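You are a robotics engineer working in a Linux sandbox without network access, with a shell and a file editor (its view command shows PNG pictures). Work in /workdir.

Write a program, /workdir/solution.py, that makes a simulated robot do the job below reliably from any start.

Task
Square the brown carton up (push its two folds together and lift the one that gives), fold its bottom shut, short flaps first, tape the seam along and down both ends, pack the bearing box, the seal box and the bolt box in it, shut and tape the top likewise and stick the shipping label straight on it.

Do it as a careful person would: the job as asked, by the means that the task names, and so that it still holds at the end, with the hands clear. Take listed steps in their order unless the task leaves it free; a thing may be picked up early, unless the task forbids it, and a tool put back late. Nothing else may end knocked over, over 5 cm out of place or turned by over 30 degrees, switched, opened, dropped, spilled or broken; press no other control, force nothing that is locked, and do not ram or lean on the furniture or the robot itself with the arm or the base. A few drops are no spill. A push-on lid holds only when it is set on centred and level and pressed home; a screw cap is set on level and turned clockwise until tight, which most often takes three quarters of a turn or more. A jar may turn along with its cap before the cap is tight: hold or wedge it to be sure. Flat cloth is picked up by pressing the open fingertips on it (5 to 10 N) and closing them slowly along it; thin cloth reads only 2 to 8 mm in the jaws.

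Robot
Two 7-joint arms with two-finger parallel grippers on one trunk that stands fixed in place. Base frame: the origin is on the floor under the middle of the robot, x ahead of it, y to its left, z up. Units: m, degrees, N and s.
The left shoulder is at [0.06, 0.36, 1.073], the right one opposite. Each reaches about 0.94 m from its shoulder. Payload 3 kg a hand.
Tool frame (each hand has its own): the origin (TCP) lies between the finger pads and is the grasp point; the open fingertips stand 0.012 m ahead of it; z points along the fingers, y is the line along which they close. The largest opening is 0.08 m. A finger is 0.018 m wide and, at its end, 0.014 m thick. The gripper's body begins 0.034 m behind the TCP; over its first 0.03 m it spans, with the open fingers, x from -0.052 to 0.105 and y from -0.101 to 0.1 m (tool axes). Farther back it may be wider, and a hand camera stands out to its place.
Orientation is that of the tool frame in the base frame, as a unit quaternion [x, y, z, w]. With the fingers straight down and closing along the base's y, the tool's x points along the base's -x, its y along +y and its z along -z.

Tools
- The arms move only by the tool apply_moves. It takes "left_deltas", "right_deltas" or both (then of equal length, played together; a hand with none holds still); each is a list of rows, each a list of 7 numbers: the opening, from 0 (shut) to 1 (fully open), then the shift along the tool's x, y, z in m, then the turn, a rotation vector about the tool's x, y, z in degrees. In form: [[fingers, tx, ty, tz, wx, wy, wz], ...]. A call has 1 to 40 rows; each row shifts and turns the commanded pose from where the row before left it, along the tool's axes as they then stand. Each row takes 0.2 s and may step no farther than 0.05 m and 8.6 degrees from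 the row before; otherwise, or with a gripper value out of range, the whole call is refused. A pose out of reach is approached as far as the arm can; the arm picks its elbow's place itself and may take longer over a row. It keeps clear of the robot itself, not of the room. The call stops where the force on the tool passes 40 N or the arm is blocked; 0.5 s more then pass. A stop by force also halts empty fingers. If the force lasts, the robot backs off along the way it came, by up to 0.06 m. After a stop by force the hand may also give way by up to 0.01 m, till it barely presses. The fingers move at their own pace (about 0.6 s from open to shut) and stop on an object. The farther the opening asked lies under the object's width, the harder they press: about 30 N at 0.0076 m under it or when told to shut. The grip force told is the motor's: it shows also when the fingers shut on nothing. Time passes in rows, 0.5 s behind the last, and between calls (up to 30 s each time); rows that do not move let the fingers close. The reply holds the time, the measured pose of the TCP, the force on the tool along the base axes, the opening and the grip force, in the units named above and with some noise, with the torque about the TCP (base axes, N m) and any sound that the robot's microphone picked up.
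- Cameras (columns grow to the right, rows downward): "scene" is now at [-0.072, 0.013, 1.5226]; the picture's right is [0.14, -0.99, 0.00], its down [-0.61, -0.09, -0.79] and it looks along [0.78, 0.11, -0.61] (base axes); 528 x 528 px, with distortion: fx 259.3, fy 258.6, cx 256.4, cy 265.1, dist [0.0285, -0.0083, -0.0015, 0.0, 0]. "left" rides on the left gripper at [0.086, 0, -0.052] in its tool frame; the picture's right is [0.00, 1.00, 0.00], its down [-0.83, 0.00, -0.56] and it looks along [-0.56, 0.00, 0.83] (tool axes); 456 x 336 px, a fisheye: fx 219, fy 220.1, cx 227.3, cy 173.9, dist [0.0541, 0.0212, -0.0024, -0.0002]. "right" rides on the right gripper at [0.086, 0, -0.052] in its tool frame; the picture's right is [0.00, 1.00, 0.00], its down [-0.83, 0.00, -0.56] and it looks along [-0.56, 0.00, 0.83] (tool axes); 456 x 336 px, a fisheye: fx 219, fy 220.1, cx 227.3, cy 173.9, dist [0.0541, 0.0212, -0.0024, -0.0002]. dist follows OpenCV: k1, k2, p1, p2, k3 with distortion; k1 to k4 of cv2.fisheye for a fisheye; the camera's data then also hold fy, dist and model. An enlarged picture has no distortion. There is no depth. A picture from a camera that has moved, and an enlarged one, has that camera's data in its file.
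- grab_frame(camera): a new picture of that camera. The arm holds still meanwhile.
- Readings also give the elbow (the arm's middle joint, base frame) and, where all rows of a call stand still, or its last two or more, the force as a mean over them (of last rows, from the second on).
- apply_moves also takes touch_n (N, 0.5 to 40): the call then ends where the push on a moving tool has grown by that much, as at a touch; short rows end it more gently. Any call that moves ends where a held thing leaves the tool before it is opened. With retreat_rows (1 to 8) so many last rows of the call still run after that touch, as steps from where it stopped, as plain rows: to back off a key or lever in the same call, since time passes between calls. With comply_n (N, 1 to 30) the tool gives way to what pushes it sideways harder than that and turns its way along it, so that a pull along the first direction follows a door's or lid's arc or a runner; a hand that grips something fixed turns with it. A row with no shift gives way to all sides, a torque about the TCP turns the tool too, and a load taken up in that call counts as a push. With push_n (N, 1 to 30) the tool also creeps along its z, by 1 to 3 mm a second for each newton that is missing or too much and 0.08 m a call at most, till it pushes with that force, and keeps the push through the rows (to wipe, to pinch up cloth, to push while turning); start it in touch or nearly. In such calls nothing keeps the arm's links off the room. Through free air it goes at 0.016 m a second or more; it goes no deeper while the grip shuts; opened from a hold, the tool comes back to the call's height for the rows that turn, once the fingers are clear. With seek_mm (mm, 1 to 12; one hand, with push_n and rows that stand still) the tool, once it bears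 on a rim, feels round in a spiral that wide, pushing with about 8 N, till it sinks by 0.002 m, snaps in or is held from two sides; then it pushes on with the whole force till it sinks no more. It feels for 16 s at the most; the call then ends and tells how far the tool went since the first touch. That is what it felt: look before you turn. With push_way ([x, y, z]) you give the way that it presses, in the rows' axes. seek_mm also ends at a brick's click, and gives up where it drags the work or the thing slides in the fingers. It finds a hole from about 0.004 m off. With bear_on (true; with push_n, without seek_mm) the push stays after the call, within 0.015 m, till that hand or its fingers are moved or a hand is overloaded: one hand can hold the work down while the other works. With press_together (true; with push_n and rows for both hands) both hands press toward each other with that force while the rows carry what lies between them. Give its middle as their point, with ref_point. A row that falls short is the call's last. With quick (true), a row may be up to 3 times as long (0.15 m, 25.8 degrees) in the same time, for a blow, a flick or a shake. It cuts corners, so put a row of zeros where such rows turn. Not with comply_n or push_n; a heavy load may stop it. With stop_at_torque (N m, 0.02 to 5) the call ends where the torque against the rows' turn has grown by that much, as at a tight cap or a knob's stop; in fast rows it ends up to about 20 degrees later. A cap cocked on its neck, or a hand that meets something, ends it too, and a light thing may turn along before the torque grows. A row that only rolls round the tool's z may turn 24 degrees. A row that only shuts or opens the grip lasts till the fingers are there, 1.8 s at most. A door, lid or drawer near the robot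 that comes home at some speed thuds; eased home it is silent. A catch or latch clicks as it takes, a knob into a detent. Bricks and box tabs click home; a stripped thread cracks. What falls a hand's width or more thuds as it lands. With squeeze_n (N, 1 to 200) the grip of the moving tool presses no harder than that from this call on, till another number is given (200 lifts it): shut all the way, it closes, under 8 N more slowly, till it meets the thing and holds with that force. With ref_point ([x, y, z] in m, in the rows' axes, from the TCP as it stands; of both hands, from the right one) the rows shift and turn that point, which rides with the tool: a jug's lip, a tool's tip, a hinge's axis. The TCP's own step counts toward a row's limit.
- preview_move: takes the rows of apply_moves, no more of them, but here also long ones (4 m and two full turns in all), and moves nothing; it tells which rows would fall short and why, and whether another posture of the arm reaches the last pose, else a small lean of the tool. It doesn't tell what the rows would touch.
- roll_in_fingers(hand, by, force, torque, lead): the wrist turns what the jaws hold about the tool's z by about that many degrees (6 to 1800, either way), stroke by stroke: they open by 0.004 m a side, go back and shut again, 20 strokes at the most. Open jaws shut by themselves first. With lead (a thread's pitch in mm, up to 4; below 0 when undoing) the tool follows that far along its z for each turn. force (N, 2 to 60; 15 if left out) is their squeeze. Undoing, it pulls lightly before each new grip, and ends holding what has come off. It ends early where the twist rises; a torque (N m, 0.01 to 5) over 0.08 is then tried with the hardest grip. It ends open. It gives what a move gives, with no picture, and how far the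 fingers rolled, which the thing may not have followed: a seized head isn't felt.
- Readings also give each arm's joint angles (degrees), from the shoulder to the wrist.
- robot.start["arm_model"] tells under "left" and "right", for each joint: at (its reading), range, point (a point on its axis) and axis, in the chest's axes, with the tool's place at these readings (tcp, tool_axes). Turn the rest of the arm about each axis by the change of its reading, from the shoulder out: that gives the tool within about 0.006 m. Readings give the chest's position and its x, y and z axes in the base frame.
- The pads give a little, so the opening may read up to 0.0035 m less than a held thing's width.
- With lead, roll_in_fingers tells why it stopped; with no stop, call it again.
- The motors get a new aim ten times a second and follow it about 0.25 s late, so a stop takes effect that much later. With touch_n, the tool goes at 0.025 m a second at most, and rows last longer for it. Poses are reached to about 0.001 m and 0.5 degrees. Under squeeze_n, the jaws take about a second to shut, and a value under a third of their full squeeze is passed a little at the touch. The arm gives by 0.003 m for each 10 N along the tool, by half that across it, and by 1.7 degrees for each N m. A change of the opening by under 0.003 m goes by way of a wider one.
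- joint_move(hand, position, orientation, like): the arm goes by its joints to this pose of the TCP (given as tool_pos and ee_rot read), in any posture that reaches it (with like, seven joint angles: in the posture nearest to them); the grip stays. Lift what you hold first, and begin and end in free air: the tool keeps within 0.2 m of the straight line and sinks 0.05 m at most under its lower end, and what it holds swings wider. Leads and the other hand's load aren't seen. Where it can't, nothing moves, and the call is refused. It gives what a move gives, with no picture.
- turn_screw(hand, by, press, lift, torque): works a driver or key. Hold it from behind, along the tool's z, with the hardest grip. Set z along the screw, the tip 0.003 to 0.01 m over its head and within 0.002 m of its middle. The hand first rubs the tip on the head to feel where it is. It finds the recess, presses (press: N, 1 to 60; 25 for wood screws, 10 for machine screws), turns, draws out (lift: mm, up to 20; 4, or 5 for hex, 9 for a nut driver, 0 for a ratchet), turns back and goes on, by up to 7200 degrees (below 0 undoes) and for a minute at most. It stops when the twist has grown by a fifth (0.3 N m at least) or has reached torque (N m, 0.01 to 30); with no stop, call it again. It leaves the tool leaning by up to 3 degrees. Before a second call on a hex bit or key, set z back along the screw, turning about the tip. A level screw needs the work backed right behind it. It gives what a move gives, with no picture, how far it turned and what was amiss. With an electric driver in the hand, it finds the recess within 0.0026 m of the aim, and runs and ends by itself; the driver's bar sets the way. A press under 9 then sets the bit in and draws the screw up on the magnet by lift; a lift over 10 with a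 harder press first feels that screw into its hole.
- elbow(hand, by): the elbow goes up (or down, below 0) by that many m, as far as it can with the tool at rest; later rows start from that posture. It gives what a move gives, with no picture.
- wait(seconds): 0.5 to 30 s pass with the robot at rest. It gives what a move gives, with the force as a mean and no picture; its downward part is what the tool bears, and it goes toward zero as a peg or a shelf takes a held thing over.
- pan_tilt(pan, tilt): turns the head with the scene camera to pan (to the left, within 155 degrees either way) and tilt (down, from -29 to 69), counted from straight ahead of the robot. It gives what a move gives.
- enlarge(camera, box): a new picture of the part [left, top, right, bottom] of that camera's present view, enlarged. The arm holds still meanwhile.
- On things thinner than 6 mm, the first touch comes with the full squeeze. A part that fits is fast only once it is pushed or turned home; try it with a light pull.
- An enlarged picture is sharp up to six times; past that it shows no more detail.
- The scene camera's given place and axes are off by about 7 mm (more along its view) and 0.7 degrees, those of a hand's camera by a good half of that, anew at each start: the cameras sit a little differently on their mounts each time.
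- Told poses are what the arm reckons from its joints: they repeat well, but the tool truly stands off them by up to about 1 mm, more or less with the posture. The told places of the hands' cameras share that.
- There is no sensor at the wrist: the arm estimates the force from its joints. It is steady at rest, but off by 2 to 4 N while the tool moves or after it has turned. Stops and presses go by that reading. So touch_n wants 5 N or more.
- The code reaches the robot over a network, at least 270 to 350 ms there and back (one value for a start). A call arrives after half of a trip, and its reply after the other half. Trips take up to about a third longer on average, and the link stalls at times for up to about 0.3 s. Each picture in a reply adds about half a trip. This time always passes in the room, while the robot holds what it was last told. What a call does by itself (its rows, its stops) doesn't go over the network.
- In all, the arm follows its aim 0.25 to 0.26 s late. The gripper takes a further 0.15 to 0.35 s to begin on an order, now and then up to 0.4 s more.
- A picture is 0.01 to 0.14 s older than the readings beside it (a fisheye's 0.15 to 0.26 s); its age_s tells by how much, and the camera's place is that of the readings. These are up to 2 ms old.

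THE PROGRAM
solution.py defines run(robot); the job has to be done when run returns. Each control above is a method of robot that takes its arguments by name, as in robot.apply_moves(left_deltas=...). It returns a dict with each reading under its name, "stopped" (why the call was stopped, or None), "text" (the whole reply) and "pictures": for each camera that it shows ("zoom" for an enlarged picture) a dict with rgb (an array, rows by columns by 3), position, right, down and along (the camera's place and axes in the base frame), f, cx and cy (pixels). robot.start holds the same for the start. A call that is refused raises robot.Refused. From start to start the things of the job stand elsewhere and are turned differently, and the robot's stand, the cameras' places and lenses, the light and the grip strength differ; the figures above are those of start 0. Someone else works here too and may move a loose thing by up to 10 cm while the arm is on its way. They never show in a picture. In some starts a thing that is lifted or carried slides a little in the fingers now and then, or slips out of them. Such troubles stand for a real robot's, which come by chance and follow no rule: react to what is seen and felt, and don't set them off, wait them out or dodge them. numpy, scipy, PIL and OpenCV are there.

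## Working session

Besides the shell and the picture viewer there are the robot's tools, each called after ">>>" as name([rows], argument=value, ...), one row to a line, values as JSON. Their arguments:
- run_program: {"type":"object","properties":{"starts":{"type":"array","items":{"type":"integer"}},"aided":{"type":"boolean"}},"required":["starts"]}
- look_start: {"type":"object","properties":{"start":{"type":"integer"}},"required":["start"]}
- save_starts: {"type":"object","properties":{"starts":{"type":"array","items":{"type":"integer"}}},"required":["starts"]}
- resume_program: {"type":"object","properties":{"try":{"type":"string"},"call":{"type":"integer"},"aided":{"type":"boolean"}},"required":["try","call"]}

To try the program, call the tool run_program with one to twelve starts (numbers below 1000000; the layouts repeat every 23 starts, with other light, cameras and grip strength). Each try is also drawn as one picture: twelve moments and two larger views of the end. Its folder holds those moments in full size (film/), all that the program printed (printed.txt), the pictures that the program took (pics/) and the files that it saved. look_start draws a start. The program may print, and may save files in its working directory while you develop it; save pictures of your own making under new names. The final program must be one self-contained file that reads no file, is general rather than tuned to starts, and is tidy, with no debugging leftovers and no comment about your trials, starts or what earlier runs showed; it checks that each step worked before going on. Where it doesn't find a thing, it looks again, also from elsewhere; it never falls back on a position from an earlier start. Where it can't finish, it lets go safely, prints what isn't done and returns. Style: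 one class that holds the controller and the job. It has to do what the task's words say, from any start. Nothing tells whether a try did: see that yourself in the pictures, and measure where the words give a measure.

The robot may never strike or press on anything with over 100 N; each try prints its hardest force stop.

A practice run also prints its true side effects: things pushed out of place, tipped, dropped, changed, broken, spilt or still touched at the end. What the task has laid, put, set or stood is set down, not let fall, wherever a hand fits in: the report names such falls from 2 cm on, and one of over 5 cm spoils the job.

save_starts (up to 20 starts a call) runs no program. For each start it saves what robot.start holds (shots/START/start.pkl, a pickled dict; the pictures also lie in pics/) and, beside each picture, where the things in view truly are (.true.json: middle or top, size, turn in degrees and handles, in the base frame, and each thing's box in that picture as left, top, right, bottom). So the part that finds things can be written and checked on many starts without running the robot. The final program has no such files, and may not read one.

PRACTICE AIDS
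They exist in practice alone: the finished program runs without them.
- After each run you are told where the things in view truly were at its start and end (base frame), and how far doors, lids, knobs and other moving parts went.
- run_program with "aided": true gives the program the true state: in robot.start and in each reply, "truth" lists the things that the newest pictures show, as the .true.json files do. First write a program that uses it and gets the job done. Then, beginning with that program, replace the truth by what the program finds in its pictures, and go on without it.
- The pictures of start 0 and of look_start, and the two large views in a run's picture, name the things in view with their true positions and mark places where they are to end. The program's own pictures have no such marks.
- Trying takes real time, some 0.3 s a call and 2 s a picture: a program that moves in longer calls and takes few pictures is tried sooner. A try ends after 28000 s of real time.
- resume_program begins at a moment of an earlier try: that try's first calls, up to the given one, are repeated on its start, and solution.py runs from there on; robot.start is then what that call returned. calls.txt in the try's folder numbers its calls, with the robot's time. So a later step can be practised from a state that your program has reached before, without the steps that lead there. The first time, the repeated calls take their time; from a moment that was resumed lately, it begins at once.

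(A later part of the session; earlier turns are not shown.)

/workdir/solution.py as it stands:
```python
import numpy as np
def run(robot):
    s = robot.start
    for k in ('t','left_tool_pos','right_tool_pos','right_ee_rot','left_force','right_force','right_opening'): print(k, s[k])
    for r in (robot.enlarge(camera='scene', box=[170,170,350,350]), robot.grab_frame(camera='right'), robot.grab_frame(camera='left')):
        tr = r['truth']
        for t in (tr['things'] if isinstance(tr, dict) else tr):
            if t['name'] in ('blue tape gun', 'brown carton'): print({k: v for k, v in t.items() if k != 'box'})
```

View /tmp/m.png

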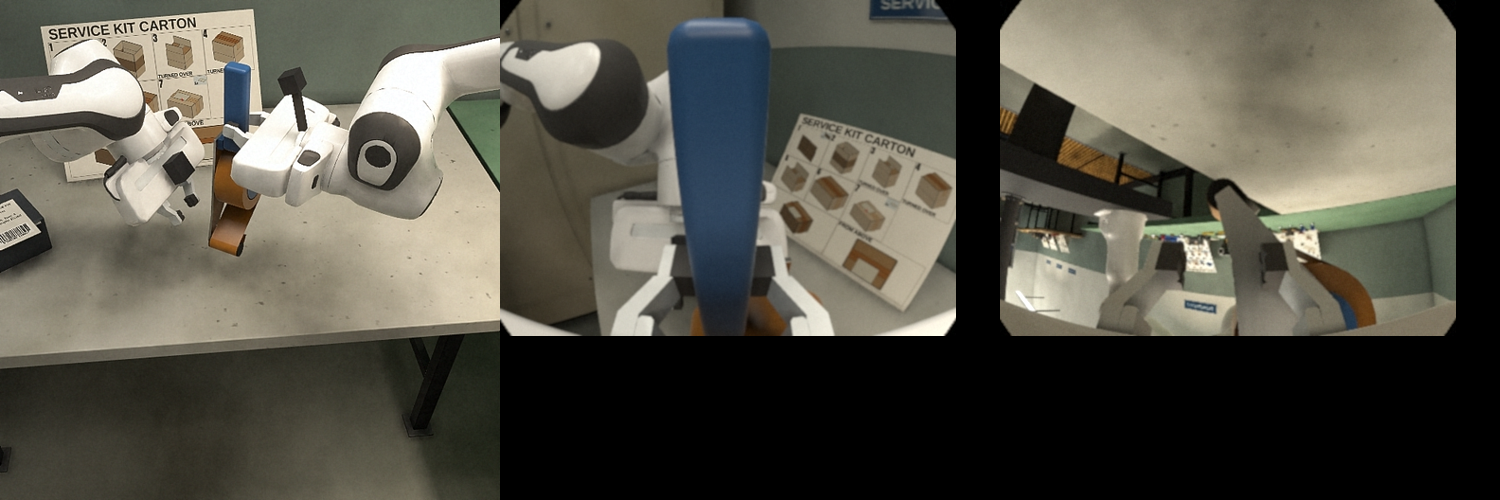

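```bash
cd /workdir && wc -l src/*.py && cat src/g_tape.py
```

```text
   262 src/a_head.py
    68 src/b_arm.py
   361 src/c_vision.py
   179 src/d_ctrl.py
   205 src/e_see.py
   225 src/f_carton.py
   200 src/g_tape.py
   140 src/h_pack.py
    80 src/i_label.py
    37 src/j_job.py
     4 src/k_run.py
   130 src/z_dev.py
  1891 total

    # ------------------------------------------------------------------------ tape

    def holding_gun(self, point, gun_axes):
        """The pose that has the held gun's grasp point and axes so."""
        hold_point, hold_axes = self.gun_hold
        axes = gun_axes @ hold_axes.T
        return point - axes @ hold_point, axes

    def gun_at(self, along, rise, lean):
        """The pose that has the gun's roller over the seam, `along` from its middle, `rise` over the rim."""
        top, across, seam = self.carton_axes()
        nose = rotation(across, lean) @ -Z
        axes = np.column_stack([nose, np.cross(nose, across), -across])
        return self.holding_gun(top + seam * along + Z * rise - axes @ ROLLER, axes)

    def gun_carried(self, azimuth, pitch=0):
        """The pose that has the gun over the free bench, with its nose clear of the carton and just off the bench."""
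        point = GUN_SPOT - Y * 0.05 * max(0, sin(azimuth)) + Z * (HANDLE_HEIGHT + GUN_LIFT + ROLLER[0] * sin(pitch))
        return self.holding_gun(point, rotation(Z, azimuth) @ rotation(Y, pitch))

    def gun_way_up(self, bearing):
        """From lying at a bearing to upright beside the carton."""
        way = [*map(self.gun_carried, np.linspace(bearing, self.bearing - 135, 3)),
               *[self.gun_carried(self.bearing - turn, pitch) for turn, pitch in ((150, 25), (165, 55), (180, 90))]]
        return [*way, (WORK_SPOT + vec(0.08, -0.18, 1.08), way[-1][1])]

    def has_room(self, pose, opening):
        """Whether the hand can come down to a pose without touching the carton."""
        return clearance(hand_blocks(pose, opening), self.carton_shape(), 0.1) > 0.005

    def grip_gun(self, way, posture, gun, squeeze=200):
        """Come down from the first pose of a way and grip the lying gun's handle at the second."""
        self.swing_to("right", way[0], posture)
        self.move(right=shifted(way[1], Z * 0.08), jaws=0.8)
        self.confirm("tape gun", "right", gun_shape(*gun))
        self.move(right=way[1], step=0.015)
        if not 0.018 < self.grip("right", 0.0, squeeze) < 0.028:
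            raise RuntimeError("the tape gun's handle is not in the hand")

    def pick_gun_up(self):
        """Pick the tape gun up and give its bearing, or else bring it to a place and a side where that can be done."""
        x, y, bearing, overturned = self.find_gun()
        gun = lying_gun(x, y, bearing, overturned)
        if overturned:
            self.turn_gun_over(gun, bearing)
            return None
        self.gun_hold = (np.zeros(3), GUN_IN_TOOL)
        grasp = self.holding_gun(*gun)
        way = [shifted(grasp, Z * 0.22), grasp, shifted(grasp, Z * GUN_LIFT), *self.gun_way_up(bearing),
               self.gun_at(-0.135, -0.045, FIRST_WALL_LEAN), self.gun_at(-0.098, 0.012, -10), self.gun_at(0, 0.012, 0),
               self.gun_at(0.1, 0.012, -30), self.gun_at(0.12, -0.005, LAST_WALL_LEAN),
               self.gun_at(0.115, -0.045, LAST_WALL_LEAN)]
        posture, margin = self.plan("right", way, least_bend=15)
        if margin < 3 or not self.has_room(grasp, SPAN):
            self.drag_gun(gun[0])
            return None
        self.grip_gun(way, posture, gun)
        self.gun_rest, self.gun_away = self.gun_rest or (x, y, bearing), True
        self.carried = ("right", self.put_gun_back)
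        self.move(right=way[2], step=0.004)
        return bearing

    def take_gun(self):
        """Raise the tape gun beside the carton; allow for it if it has slid a little in the fingers on the way."""
        bearing = self.pick_gun_up()
        if self.carried:
            self.move(right=self.gun_way_up(bearing), step=0.025)
            point, axes = self.gun_in_hand()
            slide = np.linalg.norm(point + (axes - GUN_IN_TOOL) @ ROLLER)
            if slide > 0.008:
                self.gun_hold = (point, axes)
            if slide > 0.016:
                raise RuntimeError("the tape gun has slid in the fingers")

    def drag_gun(self, point):
        """Drag the lying gun by a point of its handle toward the free bench, where the hand can come over it."""
        drag, options = unit(at_height(GUN_SPOT - point, 0)) * 0.06, []
        for azimuth, lean in itertools.product(range(-180, -29, 30), (25, 45)):
            press = fingertips(point + Z * HANDLE_SIZE[2] / 2, leaning(heading(azimuth), lean), HALF_FINGER)
            way = [shifted(press, drag * share + Z * lift)
                   for share, lift in ((0, 0.2), (0, 0.01), (0, -0.003), (1, -0.003), (1, 0.02))]
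            if self.has_room(press, 0):
                options.append((*self.plan("right", way, self.carton_shape()), way))
        if not options:
            raise RuntimeError("there is no way to reach the tape gun")
        posture, _, way = max(options, key=lambda option: option[1])
        self.swing_to("right", way[0], posture)
        self.move(right=way[1], jaws=0.0)
        self.move(right=way[2:], step=0.005)
        self.park("right")

    def turn_gun_over(self, gun, bearing):
        """Lift the gun by its butt, letting it swing down in a light grip, and lay it down on its other side."""
        def butt_at(elevation):
            nose = at_height(GUN_SPOT + X * 0.145, TABLE)
            return nose + (Z * sin(elevation) - X * 1.06 * cos(elevation)) * BUTT_TO_NOSE

        point, axes = gun
        butt, options = point + axes @ BUTT, []
        places = np.linspace(at_height(butt, HANGING), at_height(butt_at(75), HANGING), 4)
        for first, last, lean in ((bearing, -180, 20), (bearing - 180, 0, -20)):
            grasp = (butt, leaning(heading(first)))
            turns = np.linspace((wrap(first + 135) - 135, -lean), (last, lean), 4)
            way = [shifted(grasp, Z * 0.22), grasp,
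                   *[(place, leaning(heading(azimuth), tilt)) for place, (azimuth, tilt) in zip(places, turns)],
                   *[(butt_at(elevation), leaning(heading(last), lean * elevation / 68))
                     for elevation in (68, 55, 40, 25, 6)]]
            if self.has_room(grasp, SPAN):
                options.append((*self.plan("right", way, least_bend=-10), way))
        posture, margin, way = max(options, key=lambda option: option[1], default=(None, 0, None))
        if margin < 3:
            self.drag_gun(point + axes @ HANDLE)
            return
        self.grip_gun(way, posture, gun, LIGHT_GRIP)
        self.move(right=way[2], step=0.015)
        self.grip("right", 0.0)
        self.move(right=way[3:7], step=0.02)
        self.grip("right", 0.0, LIGHT_GRIP)
        self.move(right=way[7:], step=0.012)
        self.grip("right", 0.7)
        self.move(right=shifted(way[-1], Z * 0.1))

    def lay_gun_down(self, way):
        rest = self.holding_gun(*lying_gun(*self.gun_rest))
        self.move(right=[*way, shifted(rest, Z * GUN_LIFT)])
        self.move(right=shifted(rest, Z * 0.002), step=0.005)
        self.grip("right", 0.7)
        self.carried, self.gun_away = None, False
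        self.move(right=shifted(rest, Z * 0.1))

    def put_gun_back(self):
        """Take the gun over the carton, down to the free bench and low across it to where it lay."""
        _, *way = self.gun_way_up(self.gun_rest[2])[::-1]
        self.lay_gun_down([shifted(self.aim["right"], Z * 0.075), lifted(way[0], self.rim + 0.225), *way[1:]])

    def fetch_gun_back(self):
        """Take a gun that has slipped from the hand back to where it lay."""
        self.park()
        bearing = self.pick_gun_up()
        if self.carried:
            self.lay_gun_down(map(self.gun_carried, np.linspace(bearing, self.gun_rest[2], 3)))

    def roll_tape(self, *stations):
        """Lead the gun slowly through stations (along, rise, lean), and give the sounds that it makes."""
        self.heard = []
        self.move(right=[self.gun_at(*station) for station in stations], step=0.002, turn=2)
        return self.heard

    def round_corner(self, *stations):
        """Lead the gun through stations off the carton, as its roller would catch on the flaps' edges."""
        self.move(right=[self.gun_at(*station) for station in stations], step=0.005, turn=4)

    def press_tape_on(self, station, inward):
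        """Press the roller on bit by bit until the tape takes or it bears firmly; gives the shift that keeps it so."""
        _, _, along = self.carton_axes()
        for depth in np.arange(-0.0095, 0.0135, 0.0015):
            sounds = self.roll_tape(vec(*station) + vec(*inward, 0) * depth)
            give = -self.give("right") @ (along * inward[0] + Z * inward[1])
            if "rip" in sounds or give > 0.003:
                return vec(*inward, 0) * (depth + min(0.002, 0.004 - give))
        raise RuntimeError("the tape does not take")

    def tape_seam(self):
        """Shut the long flaps, hold them, and lay one strip up one end, along the seam and down the other."""
        self.fold_long_flaps()
        both, self.folds = self.aim["left"], np.full(4, 90.0)
        self.find_carton(["right"])
        self.persist("taking the tape gun", lambda: self.carried, self.take_gun, ["right"])
        self.move(left=both)
        top, across, along = self.carton_axes()
        wall, lid = LENGTH / 2 + BOARD + ROLLER_RADIUS, BOARD + ROLLER_RADIUS
        lean = FIRST_WALL_LEAN
        self.move(right=[self.gun_at(-wall - 0.025, 0.03, 25), self.gun_at(-wall - 0.017, -0.042, lean)])
        shift = self.press_tape_on((-wall, -0.042, lean), (1, 0))
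        if "rip" not in self.roll_tape(shift + (-wall, -0.042, lean), shift + (-wall, -0.004, lean)):
            raise RuntimeError("the tape does not unroll")
        self.round_corner(shift + (-wall - 0.011, -0.002, lean), (-wall - 0.006, lid + 0.004, 20),
                          (-0.108, lid + 0.011, 0), (-0.098, lid + 0.011, -10))
        if (excess := self.state["right_elbow"][2] - TAPING_ELBOW) > 0.01:
            self.call("elbow", hand="right", by=-excess)
        shift = self.press_tape_on((-0.098, lid, -10), (0, -1))
        self.roll_tape(shift + (-0.098, lid, -10), shift + (-0.05, lid, -10), shift + (0, lid, 0))
        far = fingertips(top + across * 0.062 + Z * (BOARD - 0.009), leaning(across, 35), HALF_FINGER)
        self.move(left=[shifted(both, Z * 0.025 + along * 0.02), shifted(both, Z * 0.05 + along * 0.03 + across * 0.12),
                        shifted(far, across * 0.13 + Z * 0.1), shifted(far, across * 0.02 + Z * 0.03)])
        self.move(left=far, step=0.008, jaws=1.0)
        self.roll_tape(shift + (0.02, lid, -15), shift + (0.098, lid, -30))
        lean = LAST_WALL_LEAN
        self.round_corner(shift + (0.104, lid + 0.011, -35), (wall + 0.009, lid + 0.002, -55),
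                          (wall + 0.011, -0.003, lean))
        shift = self.press_tape_on((wall, -0.003, lean), (-1, 0))
        self.roll_tape(shift + (wall, -0.003, lean), shift + (wall, -0.038, lean))
        for lean in range(-52, -20, 3):
            if "snap" in self.roll_tape(shift + (wall, -0.032, lean)) or np.linalg.norm(self.give("right")) > 0.01:
                break
        self.move(right=self.gun_at(wall + 0.04, -0.032, -40), step=0.02)
        self.move(left=shifted(far, across * 0.04 + Z * 0.06))
        self.put_gun_back()
        self.folds = np.full(4, 90.0)
```

```bash
cd /workdir && ./build.py --final && wc -l solution.py && cmp solution.py /tmp/bak/solution_072.py && echo same; cat src/e_see.py
```

```text
1761 solution.py
same

    # ------------------------------------------------------------------------ seeing

    def screens(self, camera):
        """The parts of the arms that may hide something from a camera."""
        solids = []
        for hand in HANDS:
            point, axes = self.measured(hand)
            parts = hand_blocks((point, axes), self.opening(hand))
            wrist, elbow = point - axes[:, 2] * WRIST, np.array(self.state[hand + "_elbow"])
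            solids += parts[-4:] if hand == camera else [*parts, beam(wrist, elbow, 0.09)]
        return [(middle, axes, half + 0.003) for middle, axes, half in solids]

    def view(self, camera, target=at_height(WORK_SPOT, RIM_UPRIGHT)):
        """A new picture, sorted by colours: of a hand's camera, or of the head's round a target."""
        if camera in HANDS:
            picture = self.call("grab_frame", camera=camera)["pictures"][camera]
            rows, columns = np.indices(picture["rgb"].shape[:2])
            aside, down = columns - picture["cx"], rows - picture["cy"]
            field = (np.hypot(aside, down) < 245) & (down < 158 - 0.0012 * aside ** 2)
        else:
            column, row = np.clip(project(self.head, target), 90, 437).astype(int).tolist()
            box = [column - 90, row - 90, column + 90, row + 90]
            picture = self.call("enlarge", camera=camera, box=box)["pictures"]["zoom"]
            field = np.ones(picture["rgb"].shape[:2])
        view = dict(optics(picture, picture["dist"] if camera in HANDS else PLAIN_LENS),
                    rgb=np.float32(picture["rgb"]), field=np.float32(field), screens=self.screens(camera))
        if camera not in self.greys:
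            self.greys[camera] = bench_grey(view)
        return dict(remounted(view, self.mounts[camera]), **colour_layers(view, self.greys[camera]))

    def calibrate(self):
        """Measure how the cameras sit on their mounts, from many views of the flat carton."""
        def scene(x, y, bearing, *errors):
            mounts = dict(zip(CAMERAS, np.reshape(errors, (3, 6))))
            return [remounted(view, mounts[camera]) for camera, view in views], lying_shape(x, y, bearing, 2)

        self.call("pan_tilt", pan=-5, tilt=44)
        self.park("right")
        self.park("left")
        self.head = optics(self.call("grab_frame", camera="scene")["pictures"]["scene"], PLAIN_LENS)
        views = [(camera, self.view(camera)) for camera in CAMERAS]
        for left, right, height in ((65, -165, 1.0), (110, -110, 0.94), (165, -65, 1.0)):
            self.move(*[(at_height(WORK_SPOT + heading(azimuth) * 0.16, height), leaning(heading(azimuth), 5))
                        for azimuth in (left, right)])
            views += [(hand, self.view(hand)) for hand in HANDS]
        spread = np.repeat([0.003, 0.007, 0.003, 0.007, 0.007, 0.012], 3)
        place = search_lying([view for camera, view in views if camera in HANDS], 2)
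        values, agreement = fit_outline(scene, "carton", (*place, *np.zeros(18)),
                                        (0.02, 0.02, 5, *spread), (0.02, 0.012, 0.008, 0.005, 0.003, 0.003), 0.012)
        if agreement < GOOD_FIT:
            raise RuntimeError("the views of the carton do not agree")
        self.mounts = dict(zip(CAMERAS, values[3:].reshape(3, 6)))

    def find(self, name, hands, make_out):
        """Make a thing out from where the hands are or, failing that, from places round about."""
        home = {hand: self.aim[hand] for hand in hands}
        for shift in (None, vec(-0.07, 0, 0.03), vec(0.1, 0, -0.02), vec(0, 0.08, -0.02), vec(0, -0.08, -0.02)):
            if shift is not None:
                self.move(**{hand: self.in_reach(hand, shifted(pose, shift)) for hand, pose in home.items()})
            self.views = [self.view(hand) for hand in hands]
            values, agreement = make_out(self.views)
            if shift is not None:
                self.move(**home)
            if agreement > FAIR_FIT:
                return values
        raise RuntimeError(f"the {name} is not to be seen")

    def confirm(self, name, camera, solids):
        """Glance at a thing before touching it, unless it has been doubted and then seen again at this place."""
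        def scene(x, y):
            return views, [(middle + (x, y, 0), axes, half) for middle, axes, half in solids]

        if any(np.linalg.norm(solids[0][0] - place) < 0.005 for place in self.doubted):
            return
        views = [self.view(camera, np.mean([middle for middle, _, _ in solids], axis=0))]
        shift, agreement = fit_outline(scene, name, (0, 0), (0.01, 0.01), (0.008, 0.005, 0.004), 0.005)
        if agreement < 0.45 or np.linalg.norm(shift) > 0.01:
            self.doubted.append(solids[0][0])
            raise RuntimeError(f"the {name} has moved")

    def carton_shape(self):
        if self.lying:
            return lying_shape(*self.centre[:2], self.bearing, self.shear)
        return standing_shape(self.rim, *self.centre[:2], self.bearing, self.shear, *self.folds)

    def find_lying_carton(self):
        self.park()
        x, y, self.bearing, self.shear = self.find("carton", HANDS, lambda views: make_out_lying(views, self.shear))
        self.centre = vec(x, y, 0)

    def find_carton(self, hands=HANDS):
        """Find the standing carton and its flaps, unless the hands have stayed parked since the last time."""
        self.park(*hands)
        if not self.sighted:
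            x, y, self.bearing, self.shear, *folds = self.find(
                "carton", hands, lambda views: make_out_standing(views, self.rim, self.folds))
            self.centre, self.folds, self.sighted = vec(x, y, 0), np.array(folds), True

    def overlook(self, hand):
        """Take a hand's camera over its side of the bench."""
        pose = (vec(0.70, 0.27 if hand == "left" else -0.36, TABLE + 0.32), leaning(-X, -12))
        self.swing_to(hand, pose, self.plan(hand, [pose])[0])

    def find_gun(self):
        """The tape gun's x, y and bearing, and whether it is overturned."""
        self.overlook("right")
        return self.find("tape gun", ["right"], make_out_gun)

    def find_label(self):
        self.overlook("left")
        x, y, bearing = self.find("label", ["left"], make_out_label)
        self.label = (vec(x, y, LABEL_HEIGHT), bearing)

    def find_boxes(self, names):
        """Find the feeder by its label, and some boxes."""
        self.find_label()
        feeder, self.boxes = feeder_shape(*self.label[0][:2], self.label[1]), {}
        for name in names:
            x, y, bearing = self.find(name, ["left"], lambda views: make_out_box(hidden_by(feeder, views), name))
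            self.boxes[name] = (vec(x, y, 0), bearing, BOXES[name])

    def gun_in_hand(self):
        """The held gun's grasp point and axes in the tool's frame, from the head's view of its handle."""
        def in_tool(x, z, pitch):
            return vec(x, 0, z), rotation(Y, pitch) @ GUN_IN_TOOL

        def scene(*values):
            grasp, sides = in_tool(*values)
            return views, gun_shape(point + axes @ grasp, axes @ sides)[:1]

        point, axes = self.measured("right")
        views = [self.view("scene", point)]
        values, agreement = fit_outline(scene, "tape gun", np.zeros(3), (0.005, 0.005, 8), spacing=0.003)
        if agreement < FAIR_FIT:
            raise RuntimeError("the tape gun does not sit in the hand")
        return in_tool(*values)

    def label_in_hand(self):
        """Where the label that hangs over the carton is pinched, and its axes there, in the tool's frame."""
        def in_tool(along, aside, twist):
            point, axes = self.label_hold
            return point + axes @ vec(along, aside, 0), axes @ rotation(Z, twist)

        def make_out(views):
            def scene(along, aside, twist, droop):
                pinch, sides = in_tool(along, aside, twist)
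                (middle, sides, half), hanging = hanging_shape(point + axes @ pinch, axes @ sides, droop)
                return hidden_by([(middle, sides, half + 0.012)], views), [hanging]

            return fit_outline(scene, "not carton", (0, 0, 0, 10), (0.005, 0.005, 8, 5), spacing=0.003)

        point, axes = self.measured("left")
        return in_tool(*self.find("held label", ["right"], make_out)[:3])

    # ------------------------------------------------------------------------ checks

    def is_square(self):
        self.find_lying_carton()
        return abs(self.shear - 90) < 3.5

    def stands(self, rim):
        """Whether the carton has been stood with its rim at this height, and is seen so."""
        if self.lying or self.rim != rim:
            return False
        self.find_carton()
        return True

    def stands_at(self, bearing, spot, slack):
        self.find_carton()
        return abs(self.bearing - bearing) < 5 * slack and np.linalg.norm(self.centre - spot) < 0.012 * slack

    def has_folds(self, flaps, least, most):
        self.find_carton()
        return all(least < fold < most for fold in self.folds[flaps])

    def is_packed(self, name):
        """Whether a box's colour shows through the carton's opening."""
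        self.find_carton()
        top, across, along = self.carton_axes()
        grid = np.stack(np.meshgrid(*[np.linspace(-0.48, 0.48, 60)] * 2), -1)
        opening = top + grid @ [along * LENGTH, across * WIDTH]
        return any(np.mean(sample(view[name], project(view, opening)) > 0.8) > 0.004 for view in self.views)

    def is_taped(self):
        """Whether tape shows on both sides of the seam and down both ends."""
        if not self.has_folds(LONG, 60, 130):
            return False
        top, across, along = self.carton_axes()
        end = along * (LENGTH / 2 + BOARD)
        seam = (top + Z * BOARD - end * 0.9, top + Z * BOARD + end * 0.9)
        first, last = [(top + side - Z * 0.008, top + side - Z * 0.03) for side in (-end, end)]
        if not (shows_tape(self.views[0], seam, across) and shows_tape(self.views[0], last, across)):
            return False
        self.move(right=shifted(self.aim["right"], vec(0.09, 0, -0.15)))
        return shows_tape(self.view("right"), first, across)

    def is_labelled(self):
        """Whether the label lies flat and straight on the carton."""
        self.find_carton()
        end, bearing = self.label_spot()
        x, y, height = end - heading(bearing) * LABEL_LENGTH / 2
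        values, agreement = fit_outline(lambda *values: (self.views, label_shape(*values)), "label",
                                        (x, y, bearing, height), (0.01, 0.01, 8, 0.003), spacing=0.004)
        return agreement > FAIR_FIT and abs(values[2] - bearing) < 10
```

```bash
cd /workdir && cat src/d_ctrl.py src/j_job.py src/z_dev.py
```

```text
class CartonJob:
    """The controller of the two arms and their cameras, and the job that is done with them."""

    def __init__(self, robot):
        self.robot = robot
        self.state = robot.start
        self.models = robot.start["arm_model"]
        self.aim = {hand: self.measured(hand) for hand in HANDS}
        self.jaws = {hand: 1.0 for hand in HANDS}
        self.parked = set()
        self.heard = []
        self.carried = None
        self.mounts = {camera: np.zeros(6) for camera in CAMERAS}
        self.head = None
        self.greys = {}
        self.views = []
        self.sighted = False
        self.doubted, self.leeway = [], 0
        self.centre, self.bearing, self.shear = WORK_SPOT.copy(), 0.0, 2.0
        self.lying, self.rim, self.folds = True, RIM_BOTTOM_UP, np.zeros(4)
        self.gun_rest, self.gun_hold, self.gun_away = None, None, False
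        self.label, self.label_hold, self.label_pressed = None, None, False
        self.boxes = {}

    # ------------------------------------------------------------------------ motion

    def call(self, control, **arguments):
        """Use one of the robot's controls and keep its readings and the sounds that it heard."""
        try:
            reply = getattr(self.robot, control)(**arguments)
        except self.robot.Refused as refusal:
            raise RuntimeError(f"{control} was refused: {refusal}") from refusal
        if "left_tool_pos" in reply:
            self.state = reply
        for line in reply["text"].splitlines():
            if line.startswith("heard:"):
                self.heard += [sound.strip() for sound in line[len("heard:"):].split(",")]
        return reply

    def measured(self, hand):
        return np.array(self.state[hand + "_tool_pos"]), Rotation.from_quat(self.state[hand + "_ee_rot"]).as_matrix()

    def opening(self, hand):
        return self.state[hand + "_opening"]

    def give(self, hand):
        """How far a hand is held off its aim by what it touches."""
        return self.measured(hand)[0] - self.aim[hand][0]

    def row_to(self, hand, pose):
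        """The row that takes a hand's aim to a pose, rounded as the robot rounds it so that no error adds up."""
        point, axes = self.aim[hand]
        shift = np.round(axes.T @ (pose[0] - point), 4)
        turn = np.round(Rotation.from_matrix(axes.T @ pose[1]).as_rotvec(degrees=True), 1)
        self.aim[hand] = point + axes @ shift, axes @ Rotation.from_rotvec(turn, degrees=True).as_matrix()
        return [self.jaws[hand], *shift.tolist(), *turn.tolist()]

    def move(self, left=None, right=None, step=0.04, turn=8.0, jaws=None, **options):
        """Lead one hand or both, in step with each other, through a pose or a list of poses."""
        ways = {hand: way if isinstance(way, list) else [way] for hand, way in zip(HANDS, (left, right)) if way}
        paths = {hand: [self.aim[hand]] for hand in ways}
        for goals in zip(*ways.values()):
            count = max(steps_between(paths[hand][-1], goal, step, turn) for hand, goal in zip(ways, goals))
            for hand, goal in zip(ways, goals):
                paths[hand] += interpolate(paths[hand][-1], goal, count)
        self.parked -= set(ways)
        if jaws is not None:
            self.jaws.update(dict.fromkeys(ways, jaws))
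        for first in range(0, len(paths[next(iter(ways))]) - 1, 40):
            rows = {hand + "_deltas": [self.row_to(hand, pose) for pose in path[first + 1:first + 41]]
                    for hand, path in paths.items()}
            reply = self.call("apply_moves", **rows, **options)
            if reply["stopped"] or "out of reach" in reply["text"]:
                self.aim = {hand: self.measured(hand) for hand in HANDS}
                if "touch_n" in options and "as much as was asked" in reply["text"]:
                    return
                raise RuntimeError(reply["stopped"] or "a pose was out of reach")

    def move_both(self, *pairs, **options):
        self.move([pair[0] for pair in pairs], [pair[1] for pair in pairs], **options)

    def grip(self, hand, jaws, squeeze=200):
        self.jaws[hand] = jaws
        self.call("apply_moves", **{hand + "_deltas": [[jaws, 0, 0, 0, 0, 0, 0]]}, squeeze_n=squeeze)
        return self.opening(hand)

    def swing_to(self, hand, pose, posture):
        """Take a hand through free air to a pose, by its joints and into a posture near the given one."""
        if posture is None:
            raise RuntimeError("a pose is out of reach")
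        self.parked.discard(hand)
        reply = self.call("joint_move", hand=hand, position=pose[0].tolist(),
                          orientation=Rotation.from_matrix(pose[1]).as_quat().tolist(),
                          like=[float(angle) for angle in posture])
        if reply["stopped"]:
            self.aim = {hand: self.measured(hand) for hand in HANDS}
            raise RuntimeError(reply["stopped"])
        self.aim[hand] = pose

    def begin(self, step, left=None, right=None, height=0.19):
        """Bring the hands high above the first poses of a step, in postures that suit it, and glance at the carton."""
        hovers = {hand: lifted(pose, self.rim + height) for hand, pose in zip(HANDS, (left, right)) if pose}
        apart = 0.1 * (len(hovers) - 1) + 0.025 * self.leeway
        for hand, hover in hovers.items():
            outward = Y if hand == "left" else -Y
            self.swing_to(hand, shifted(hover, outward * apart), POSTURES[step][HANDS.index(hand)])
        if apart:
            self.move(**hovers)
        self.confirm("carton", "scene", self.carton_shape())

    def plan(self, hand, way, obstacles=(), least_bend=-math.inf):
        """The posture in which to begin a way, and the joints' margin along it."""
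        chest, axes = np.array(self.state["chest position"]), np.array(self.state["chest axes"])
        path = [(axes @ (point - chest), axes @ tool) for point, tool in densify(way)]
        solids = [(axes @ (middle - chest), axes @ sides, half) for middle, sides, half in obstacles]
        return best_posture(self.models[hand], path, np.array(self.state[hand + "_joint angles"]), solids, least_bend)

    def stretch(self, hand, pose):
        """How far from its shoulder the wrist of an arm would be at a pose."""
        shoulder = np.array(self.state["chest position"]) + self.models[hand]["point"][0]
        to_shoulder = shoulder - (pose[0] - pose[1][:, 2] * WRIST)
        along = to_shoulder @ pose[1][:, 2]
        return math.hypot(along, math.sqrt(to_shoulder @ to_shoulder - along ** 2) - 0.088)

    def in_reach(self, hand, pose):
        """A pose, drawn back toward the robot as far as the arm needs it."""
        poses = [shifted(pose, -X * back) for back in np.arange(0, 0.2, 0.01)]
        return next((pose for pose in poses if self.stretch(hand, pose) < FULL_STRETCH - 0.015), poses[-1])

    def park(self, *hands):
        """Raise the hands clear of the carton and take them to where their cameras overlook it."""
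        hands = [hand for hand in hands or HANDS if hand not in self.parked]
        low = {hand: self.in_reach(hand, lifted(self.aim[hand], self.rim + 0.17)) for hand in hands
               if self.aim[hand][0][2] < self.rim + 0.16}
        if low:
            self.move(**low)
        for hand in hands:
            side, distance = (heading(120), 0.19) if hand == "left" else (heading(-72), 0.17)
            self.swing_to(hand, (at_height(WORK_SPOT + side * distance, self.rim + 0.25), leaning(side, 8)),
                          POSTURES["park"][HANDS.index(hand)])
            self.sighted = False
        wide = {hand: self.aim[hand] for hand in hands if self.jaws[hand] < 1}
        if wide:
            self.move(**wide, jaws=1.0)
        self.parked.update(hands)

    def stand_aside(self):
        """Take the parked right hand out of the left arm's way."""
        self.move(right=shifted(self.aim["right"], vec(-0.15, -0.15, 0)))

    def withdraw(self, hands):
        """Set down what is carried, let go and take the hands clear."""
        carried, self.carried = self.carried, None
        with contextlib.suppress(RuntimeError):
            if carried and self.opening(carried[0]) > 0.01:
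                carried[1]()
        for hand in set(hands) - self.parked:
            with contextlib.suppress(RuntimeError):
                self.grip(hand, min(1.0, self.opening(hand) / SPAN + 0.15))
                self.move(**{hand: shifted(self.aim[hand], (Z - self.aim[hand][1][:, 2]) * 0.02)}, step=0.01)
        with contextlib.suppress(RuntimeError):
            self.park(*hands)
        self.sighted = False

    def persist(self, name, done, action, hands=HANDS):
        """Repeat an action until its check passes; after a setback, withdraw and vary the leeway that moves keep."""
        for attempts_left in range(ATTEMPTS, -1, -1):
            try:
                if done():
                    return
                if attempts_left:
                    action()
            except RuntimeError as setback:
                print(f"Setback in {name}: {setback}")
                self.withdraw(hands)
                self.leeway = (self.leeway + 1) % 3
        raise RuntimeError(f"{name} has not worked")

    # ------------------------------------------------------------------------ the job

    def steps(self):
        """Each step of the job: its name, the check that it is done, and its action."""
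        def shutting(end):
            return [(f"folding the short {end} flaps", lambda: self.has_folds(SHORT, 35, 120), self.fold_short_flaps),
                    (f"shutting and taping the {end}", self.is_taped, self.tape_seam)]

        tidying = ("putting the tape gun back", lambda: not self.gun_away, self.fetch_gun_back)
        return [
            ("calibrating the cameras", lambda: self.mounts["left"].any(), self.calibrate),
            ("setting the carton up", lambda: self.stands(RIM_BOTTOM_UP), self.stand_bottom_up),
            *shutting("bottom"),
            tidying,
            ("turning the carton upright", lambda: self.stands(RIM_UPRIGHT), self.turn_upright),
            *[("spreading the top flaps", partial(self.has_folds, flaps, -90, -28), partial(self.spread_flaps, flaps))
              for flaps in (SHORT, LONG)],
            *[(f"packing the {name}", partial(self.is_packed, name), partial(self.pack_box, name)) for name in BOXES],
            ("raising the long top flaps", lambda: self.has_folds(LONG, -26, 30), self.raise_long_flaps),
            *shutting("top"),
            ("sticking the label on", self.is_labelled, self.stick_label),
            ("pressing the label down", lambda: self.label_pressed, self.press_label),
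            tidying,
        ]

    def run(self):
        steps = self.steps()
        for index, step in enumerate(steps):
            self.doubted, self.leeway = [], 0
            try:
                self.persist(*step)
            except RuntimeError:
                self.withdraw(HANDS)
                print("Not done:", "; ".join(name for name, _, _ in steps[index:]))
                return
        print("The carton is packed, taped and labelled.")


# ============================================================================ development only
import pickle, base64, time, os, sys
np.set_printoptions(precision=4, suppress=True, linewidth=170)
_LOG = []
def log(*a):
    _LOG.append(' '.join(str(x) for x in a))
    with open('log.txt', 'a') as f: f.write(_LOG[-1] + '\n')
SKIP = ('robot', 'state', 'models', 'dry', 'before', 'truth', 'fresh', 'views', 'last', 'carried', 'nset')
class Dev(CartonJob):
    def __init__(s, robot):
        super().__init__(robot); s.dry = hasattr(type(robot), 'report'); s.truth = {}; s.fresh = {}; s.npic = 0; s.take(robot.start)
    def take(s, r):
        tr = r.get('truth')
        if tr:
            for t in (tr['things'] if isinstance(tr, dict) else tr): s.truth[t['name']] = t; s.fresh[t['name']] = t
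    def call(s, control, **kw):
        r = super().call(control, **kw); s.take(r)
        extra = [l for l in r['text'].split('\n') if l and not l.startswith(('t:', 'left_', 'right_', 'chest', 'head ', 'stops so far', 'left joints', 'right joints'))]
        if control in ('apply_moves', 'joint_move', 'elbow') and extra: log('      TEXT', extra)
        return r
    def where(s):
        import sys
        f = sys._getframe(2)
        while f.f_code.co_name in ('move', 'where2', 'move_both', 'begin', 'swing_to', 'grip', 'roll_tape'): f = f.f_back
        return f'{f.f_code.co_name[:14]}:{f.f_lineno}'
    def where2(s): return s.where()
    def line(s, hands):
        tag = s.where()
        if s.dry:
            t = s.robot.st; hh = clearance(*[hand_blocks(s.aim[h], s.jaws[h] * SPAN) for h in HANDS]); bad = min(t['lm'], t['rm']) < 20 or t['gap'] < .015 or min(t['lq4'], t['rq4']) < 48 or t['err'] > .001 or t['ely'] > .45
            o = s.robot.report(f'{tag:20s}'); return log(o, f'hh {hh*1000:.0f}') if bad or os.environ.get("ALL") else None
        L = s.state
        log(f'  {tag:20s} t{L["t"]:.0f}', *[f"| {h[0]} {np.round(np.array(L[h+'_tool_pos'])*1000).astype(int)} e{np.round(s.give(h)*1000,1)} F{np.round(L[h+'_force']).astype(int)} o{L[h+'_opening']*1000:.0f}" for h in hands], s.flaps() if VERBOSE else '')
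    def flaps(s):
        g = lambda n: s.truth.get('brown carton ' + n, {}).get('now')
        k = 'bottom' if s.rim > 0.9 else 'top'
        return f"w{g('left wall')} {[g(f'{w} {k} flap') for w in ('front', 'back', 'left', 'right')]}".replace(' ', '')
    def move(s, left=None, right=None, **kw):
        s.before = dict(s.aim)
        if left and right or (left or right) and not s.parked:
            ways = {h: [s.aim[h]] + (w if isinstance(w, list) else [w]) if w else None for h, w in zip(HANDS, (left, right))}
            n = max(len(w) for w in ways.values() if w); ways = {h: w or [s.aim[h]] * n for h, w in ways.items()}
            hh = min(clearance(hand_blocks(a, s.jaws['left'] * SPAN), hand_blocks(b, s.jaws['right'] * SPAN)) for i in range(n - 1) for a, b in zip(*[interpolate(ways[h][i], ways[h][i + 1], 4) for h in HANDS])) if s.dry else 1
            if hh < 0.025: log(f'      HANDS {s.where2()} {hh*1000:.0f}')
        try: super().move(left, right, **kw)
        finally: s.line([h for h, w in zip(HANDS, (left, right)) if w])
    def grip(s, hand, jaws, *a):
        o = super().grip(hand, jaws, *a); s.line([hand]); return o
    def swing_to(s, hand, pose, posture):
        super().swing_to(hand, pose, posture)
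        if s.dry: s.robot.reset()
        elif s.where()[:4] != 'park': log(f'  {s.where():20s} jm {hand}', np.round(s.state[hand + '_joint angles']).astype(int))
    def plan(s, hand, way, *a, **k):
        t = time.time(); q, m = super().plan(hand, way, *a, **k); len(way) > 1 and log('    plan', hand, None if q is None else np.round(q).astype(int), f'margin {m:.0f} cpu {time.time()-t:.1f}'); return q, m
    def T(s, name): return s.truth.get(name, {})
    def view(s, camera, *a):
        v = super().view(camera, *a); s.last = getattr(s, 'last', [])[-7:] + [dict({k: v[k] for k in ('position', 'axes', 'focal', 'centre', 'dist', 'screens')}, rgb=v['rgb'].astype(np.uint8), camera=camera, grey=s.greys[camera])]; return v
    def keep(s, tag, n, **more):
        if SAVE: pickle.dump(dict(views=s.last[-n:], truth=dict(s.truth), state={k: v for k, v in s.state.items() if k not in ('pictures', 'truth')}, job={k: getattr(s, k) for k in ('centre', 'bearing', 'rim', 'shear', 'folds', 'jaws', 'lying', 'label_hold', 'gun_hold')}, **more), open(f'see_{s.npic:03d}_{tag.replace(" ", "")}.pkl', 'wb'))
        s.npic += 1; return s.npic - 1
    def true_values(s, name):
        T = s.truth; yaw = lambda a: math.degrees(math.atan2(a[1], a[0]))
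        if not T or name == 'held label': return None
        if name == 'carton':
            H = [(w, e, vec(*t['pivot']), vec(*t['axis'])) for w in ('front', 'back') for e in ('top', 'bottom') for t in [s.fresh.get(f'brown carton {w} {e} flap')] if t]
            if not H: return None
            sh = s.T('brown carton left wall').get('now', np.nan)
            if s.lying:
                b = np.mean([wrap(yaw(a) - 90, 180) for *_, a in H]); c = np.mean([p + heading(b) * (.0505 if e == 'bottom' else -.0505) + heading(b + 90) * WIDTH * cos(sh) * (.5 if w == 'back' else -.5) for w, e, p, a in H], 0); return vec(c[0], c[1], b, sh)
            b = np.mean([wrap(yaw(a) - 135, 180) + 45 for *_, a in H]); d = heading(b) * (WIDTH + BOARD) / 2; out = []
            for w, e, p, a in H: g = np.sign(d @ (s.seen - p)); out.append(p + d * g); flip = (g > 0) != (w == 'front')
            c = np.mean(out, 0); f = [s.T(f'brown carton {w} {"bottom" if s.rim > .9 else "top"} flap').get('now', np.nan) for w in ('front', 'back', 'left', 'right')]
            if flip: f[:2] = f[1], f[0]
            return vec(c[0], c[1], b, 90, *f)
        t = s.T({'tape gun': 'blue tape gun', 'label': 'shipping label'}.get(name, name))
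        if not t: return None
        if name == 'tape gun': return vec(*(vec(*t['handles'][0]) + heading(t['yaw']) * .06)[:2], t['yaw'])
        return vec(*t['centre'][:2], t['yaw'] + 90 * (name == 'label'))
    def find(s, name, hands, make_out):
        def spy(views):
            t0 = time.process_time(); v, a = make_out(views); s.seen = vec(v[0], v[1], 0); t = s.true_values(name); v = np.array(v, float); k = vec(1e3, 1e3, 1, *[1] * (len(v) - 3)); e = None
            if t is not None:
                e = (v[:len(t)] - t) * k[:len(t)]
                if name in BOXES: e[2] = wrap(e[2], 90)
            bad = a < .72 or e is not None and (np.abs(e[:3]).max() > 4.5 or len(e) > 4 and np.nanmax(np.abs(e[4:]) * (np.abs(t[4:]) < 50)) > 8)
            log(f'    SEE{"!" if bad else ""} {s.keep(name, len(views), values=v)} {name} {np.round(v * k).astype(int)} a{a:.2f} err', None if e is None else np.round(e), f'cpu {time.process_time() - t0:.1f}'); s.fresh = {}
            return v, a
        s.fresh = {}; return super().find(name, hands, spy)
    def confirm(s, name, camera, solids):
        n = len(FITS)
        try: super().confirm(name, camera, solids)
        finally:
            if len(FITS) > n: v, a = FITS[-1]; log(f'    CONF{"!" if a < .6 or np.linalg.norm(v) > .005 else ""} {s.keep("conf" + name, 1, solids=solids)} {name} {np.round(v * 1e3)} a{a:.2f}')
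    def calibrate(s):
        try: super().calibrate()
        finally: FITS and log(f'    CAL a{FITS[-1][1]:.2f}', *[np.round(m * vec(1e3, 1e3, 1e3, 57.3, 57.3, 57.3), 1) for m in s.mounts.values()])
    def gun_in_hand(s):
        try: return super().gun_in_hand()
        finally:
            v, a = FITS[-1]; g = s.T('blue tape gun'); p, R = s.measured('right')
            log(f'    HANDLE {s.keep("held", 1, values=v)}', np.round(v * vec(1e3, 1e3, 1), 1), f'a{a:.2f}', *([np.round(R.T @ (q - p) * 1e3, 1) for q in (g['handles'][0], g['centre'])] if g else []))
    def gun_true(s):
        g = s.T('blue tape gun'); p, R = s.measured('right'); return [np.round(R.T @ (q - p) * 1e3).astype(int) for q in (g['handles'][0], g['centre'])] if g else []
    def is_labelled(s):
        r = super().is_labelled(); L = s.T('shipping label'); log('    LABEL', r, FITS[-1], L.get('centre'), L.get('yaw'), L.get('tilt'), s.label_spot()); return r
    def roll_tape(s, *st):
        h = super().roll_tape(*st); h and log('    HEARD', len(h), set(h), *s.gun_true()); return h
    def withdraw(s, hands):
        log('SETBACK', repr(sys.exc_info()[1]), {h: np.round(s.state[h + '_joint angles']).astype(int).tolist() for h in HANDS}); s.nset += 1
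        if s.nset > MAXSET or s.dry: raise KeyboardInterrupt
        super().withdraw(hands)
_st = shows_tape
def shows_tape(view, run, across):
    red, _, blue = np.moveaxis(log_colours(view["rgb"]), 2, 0); w = sample(red - blue, project(view, np.linspace(*run, 20) + np.outer((-0.007, 0.007, -0.055, -0.045, 0.045, 0.055), across)[:, None])); d = w[:2] - np.median(w[2:], axis=0)
    r = _st(view, run, across); log(f'    TAPE{"" if r and np.percentile(d, 30) > .4 else "!"} {r}', np.round(np.percentile(d, [10, 30, 50]), 2)); return r
FITS = []; _fit = fit_outline
def fit_outline(*a, **k): FITS.append(_fit(*a, **k)); return FITS[-1]
def run(robot):
    job = Dev(robot); job.nset = 0
    if STATE: job.__dict__.update({k: v for k, v in pickle.loads(base64.b64decode(STATE)).items() if k not in SKIP})
    job.sighted = False; save = lambda i: pickle.dump({k: v for k, v in job.__dict__.items() if k not in SKIP}, open(f'state_{i}_{job.state["t"]}.pkl', 'wb'))
    for i, step in enumerate(job.steps()):
        if i < FIRST or i > LAST: continue
        log(f'== {i} {step[0]} t={job.state["t"]}'); job.doubted, job.leeway = [], 0; save(i)
        try: EXPERIMENT[i](job) if i in EXPERIMENT else job.persist(*step)
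        except (RuntimeError, KeyboardInterrupt) as e: log('FAILED', repr(e)); return
    log(f'== {min(i, LAST) + 1} end t={job.state["t"]}'); save(min(i, LAST) + 1)
EXPERIMENT = {}; MAXSET = 12
```

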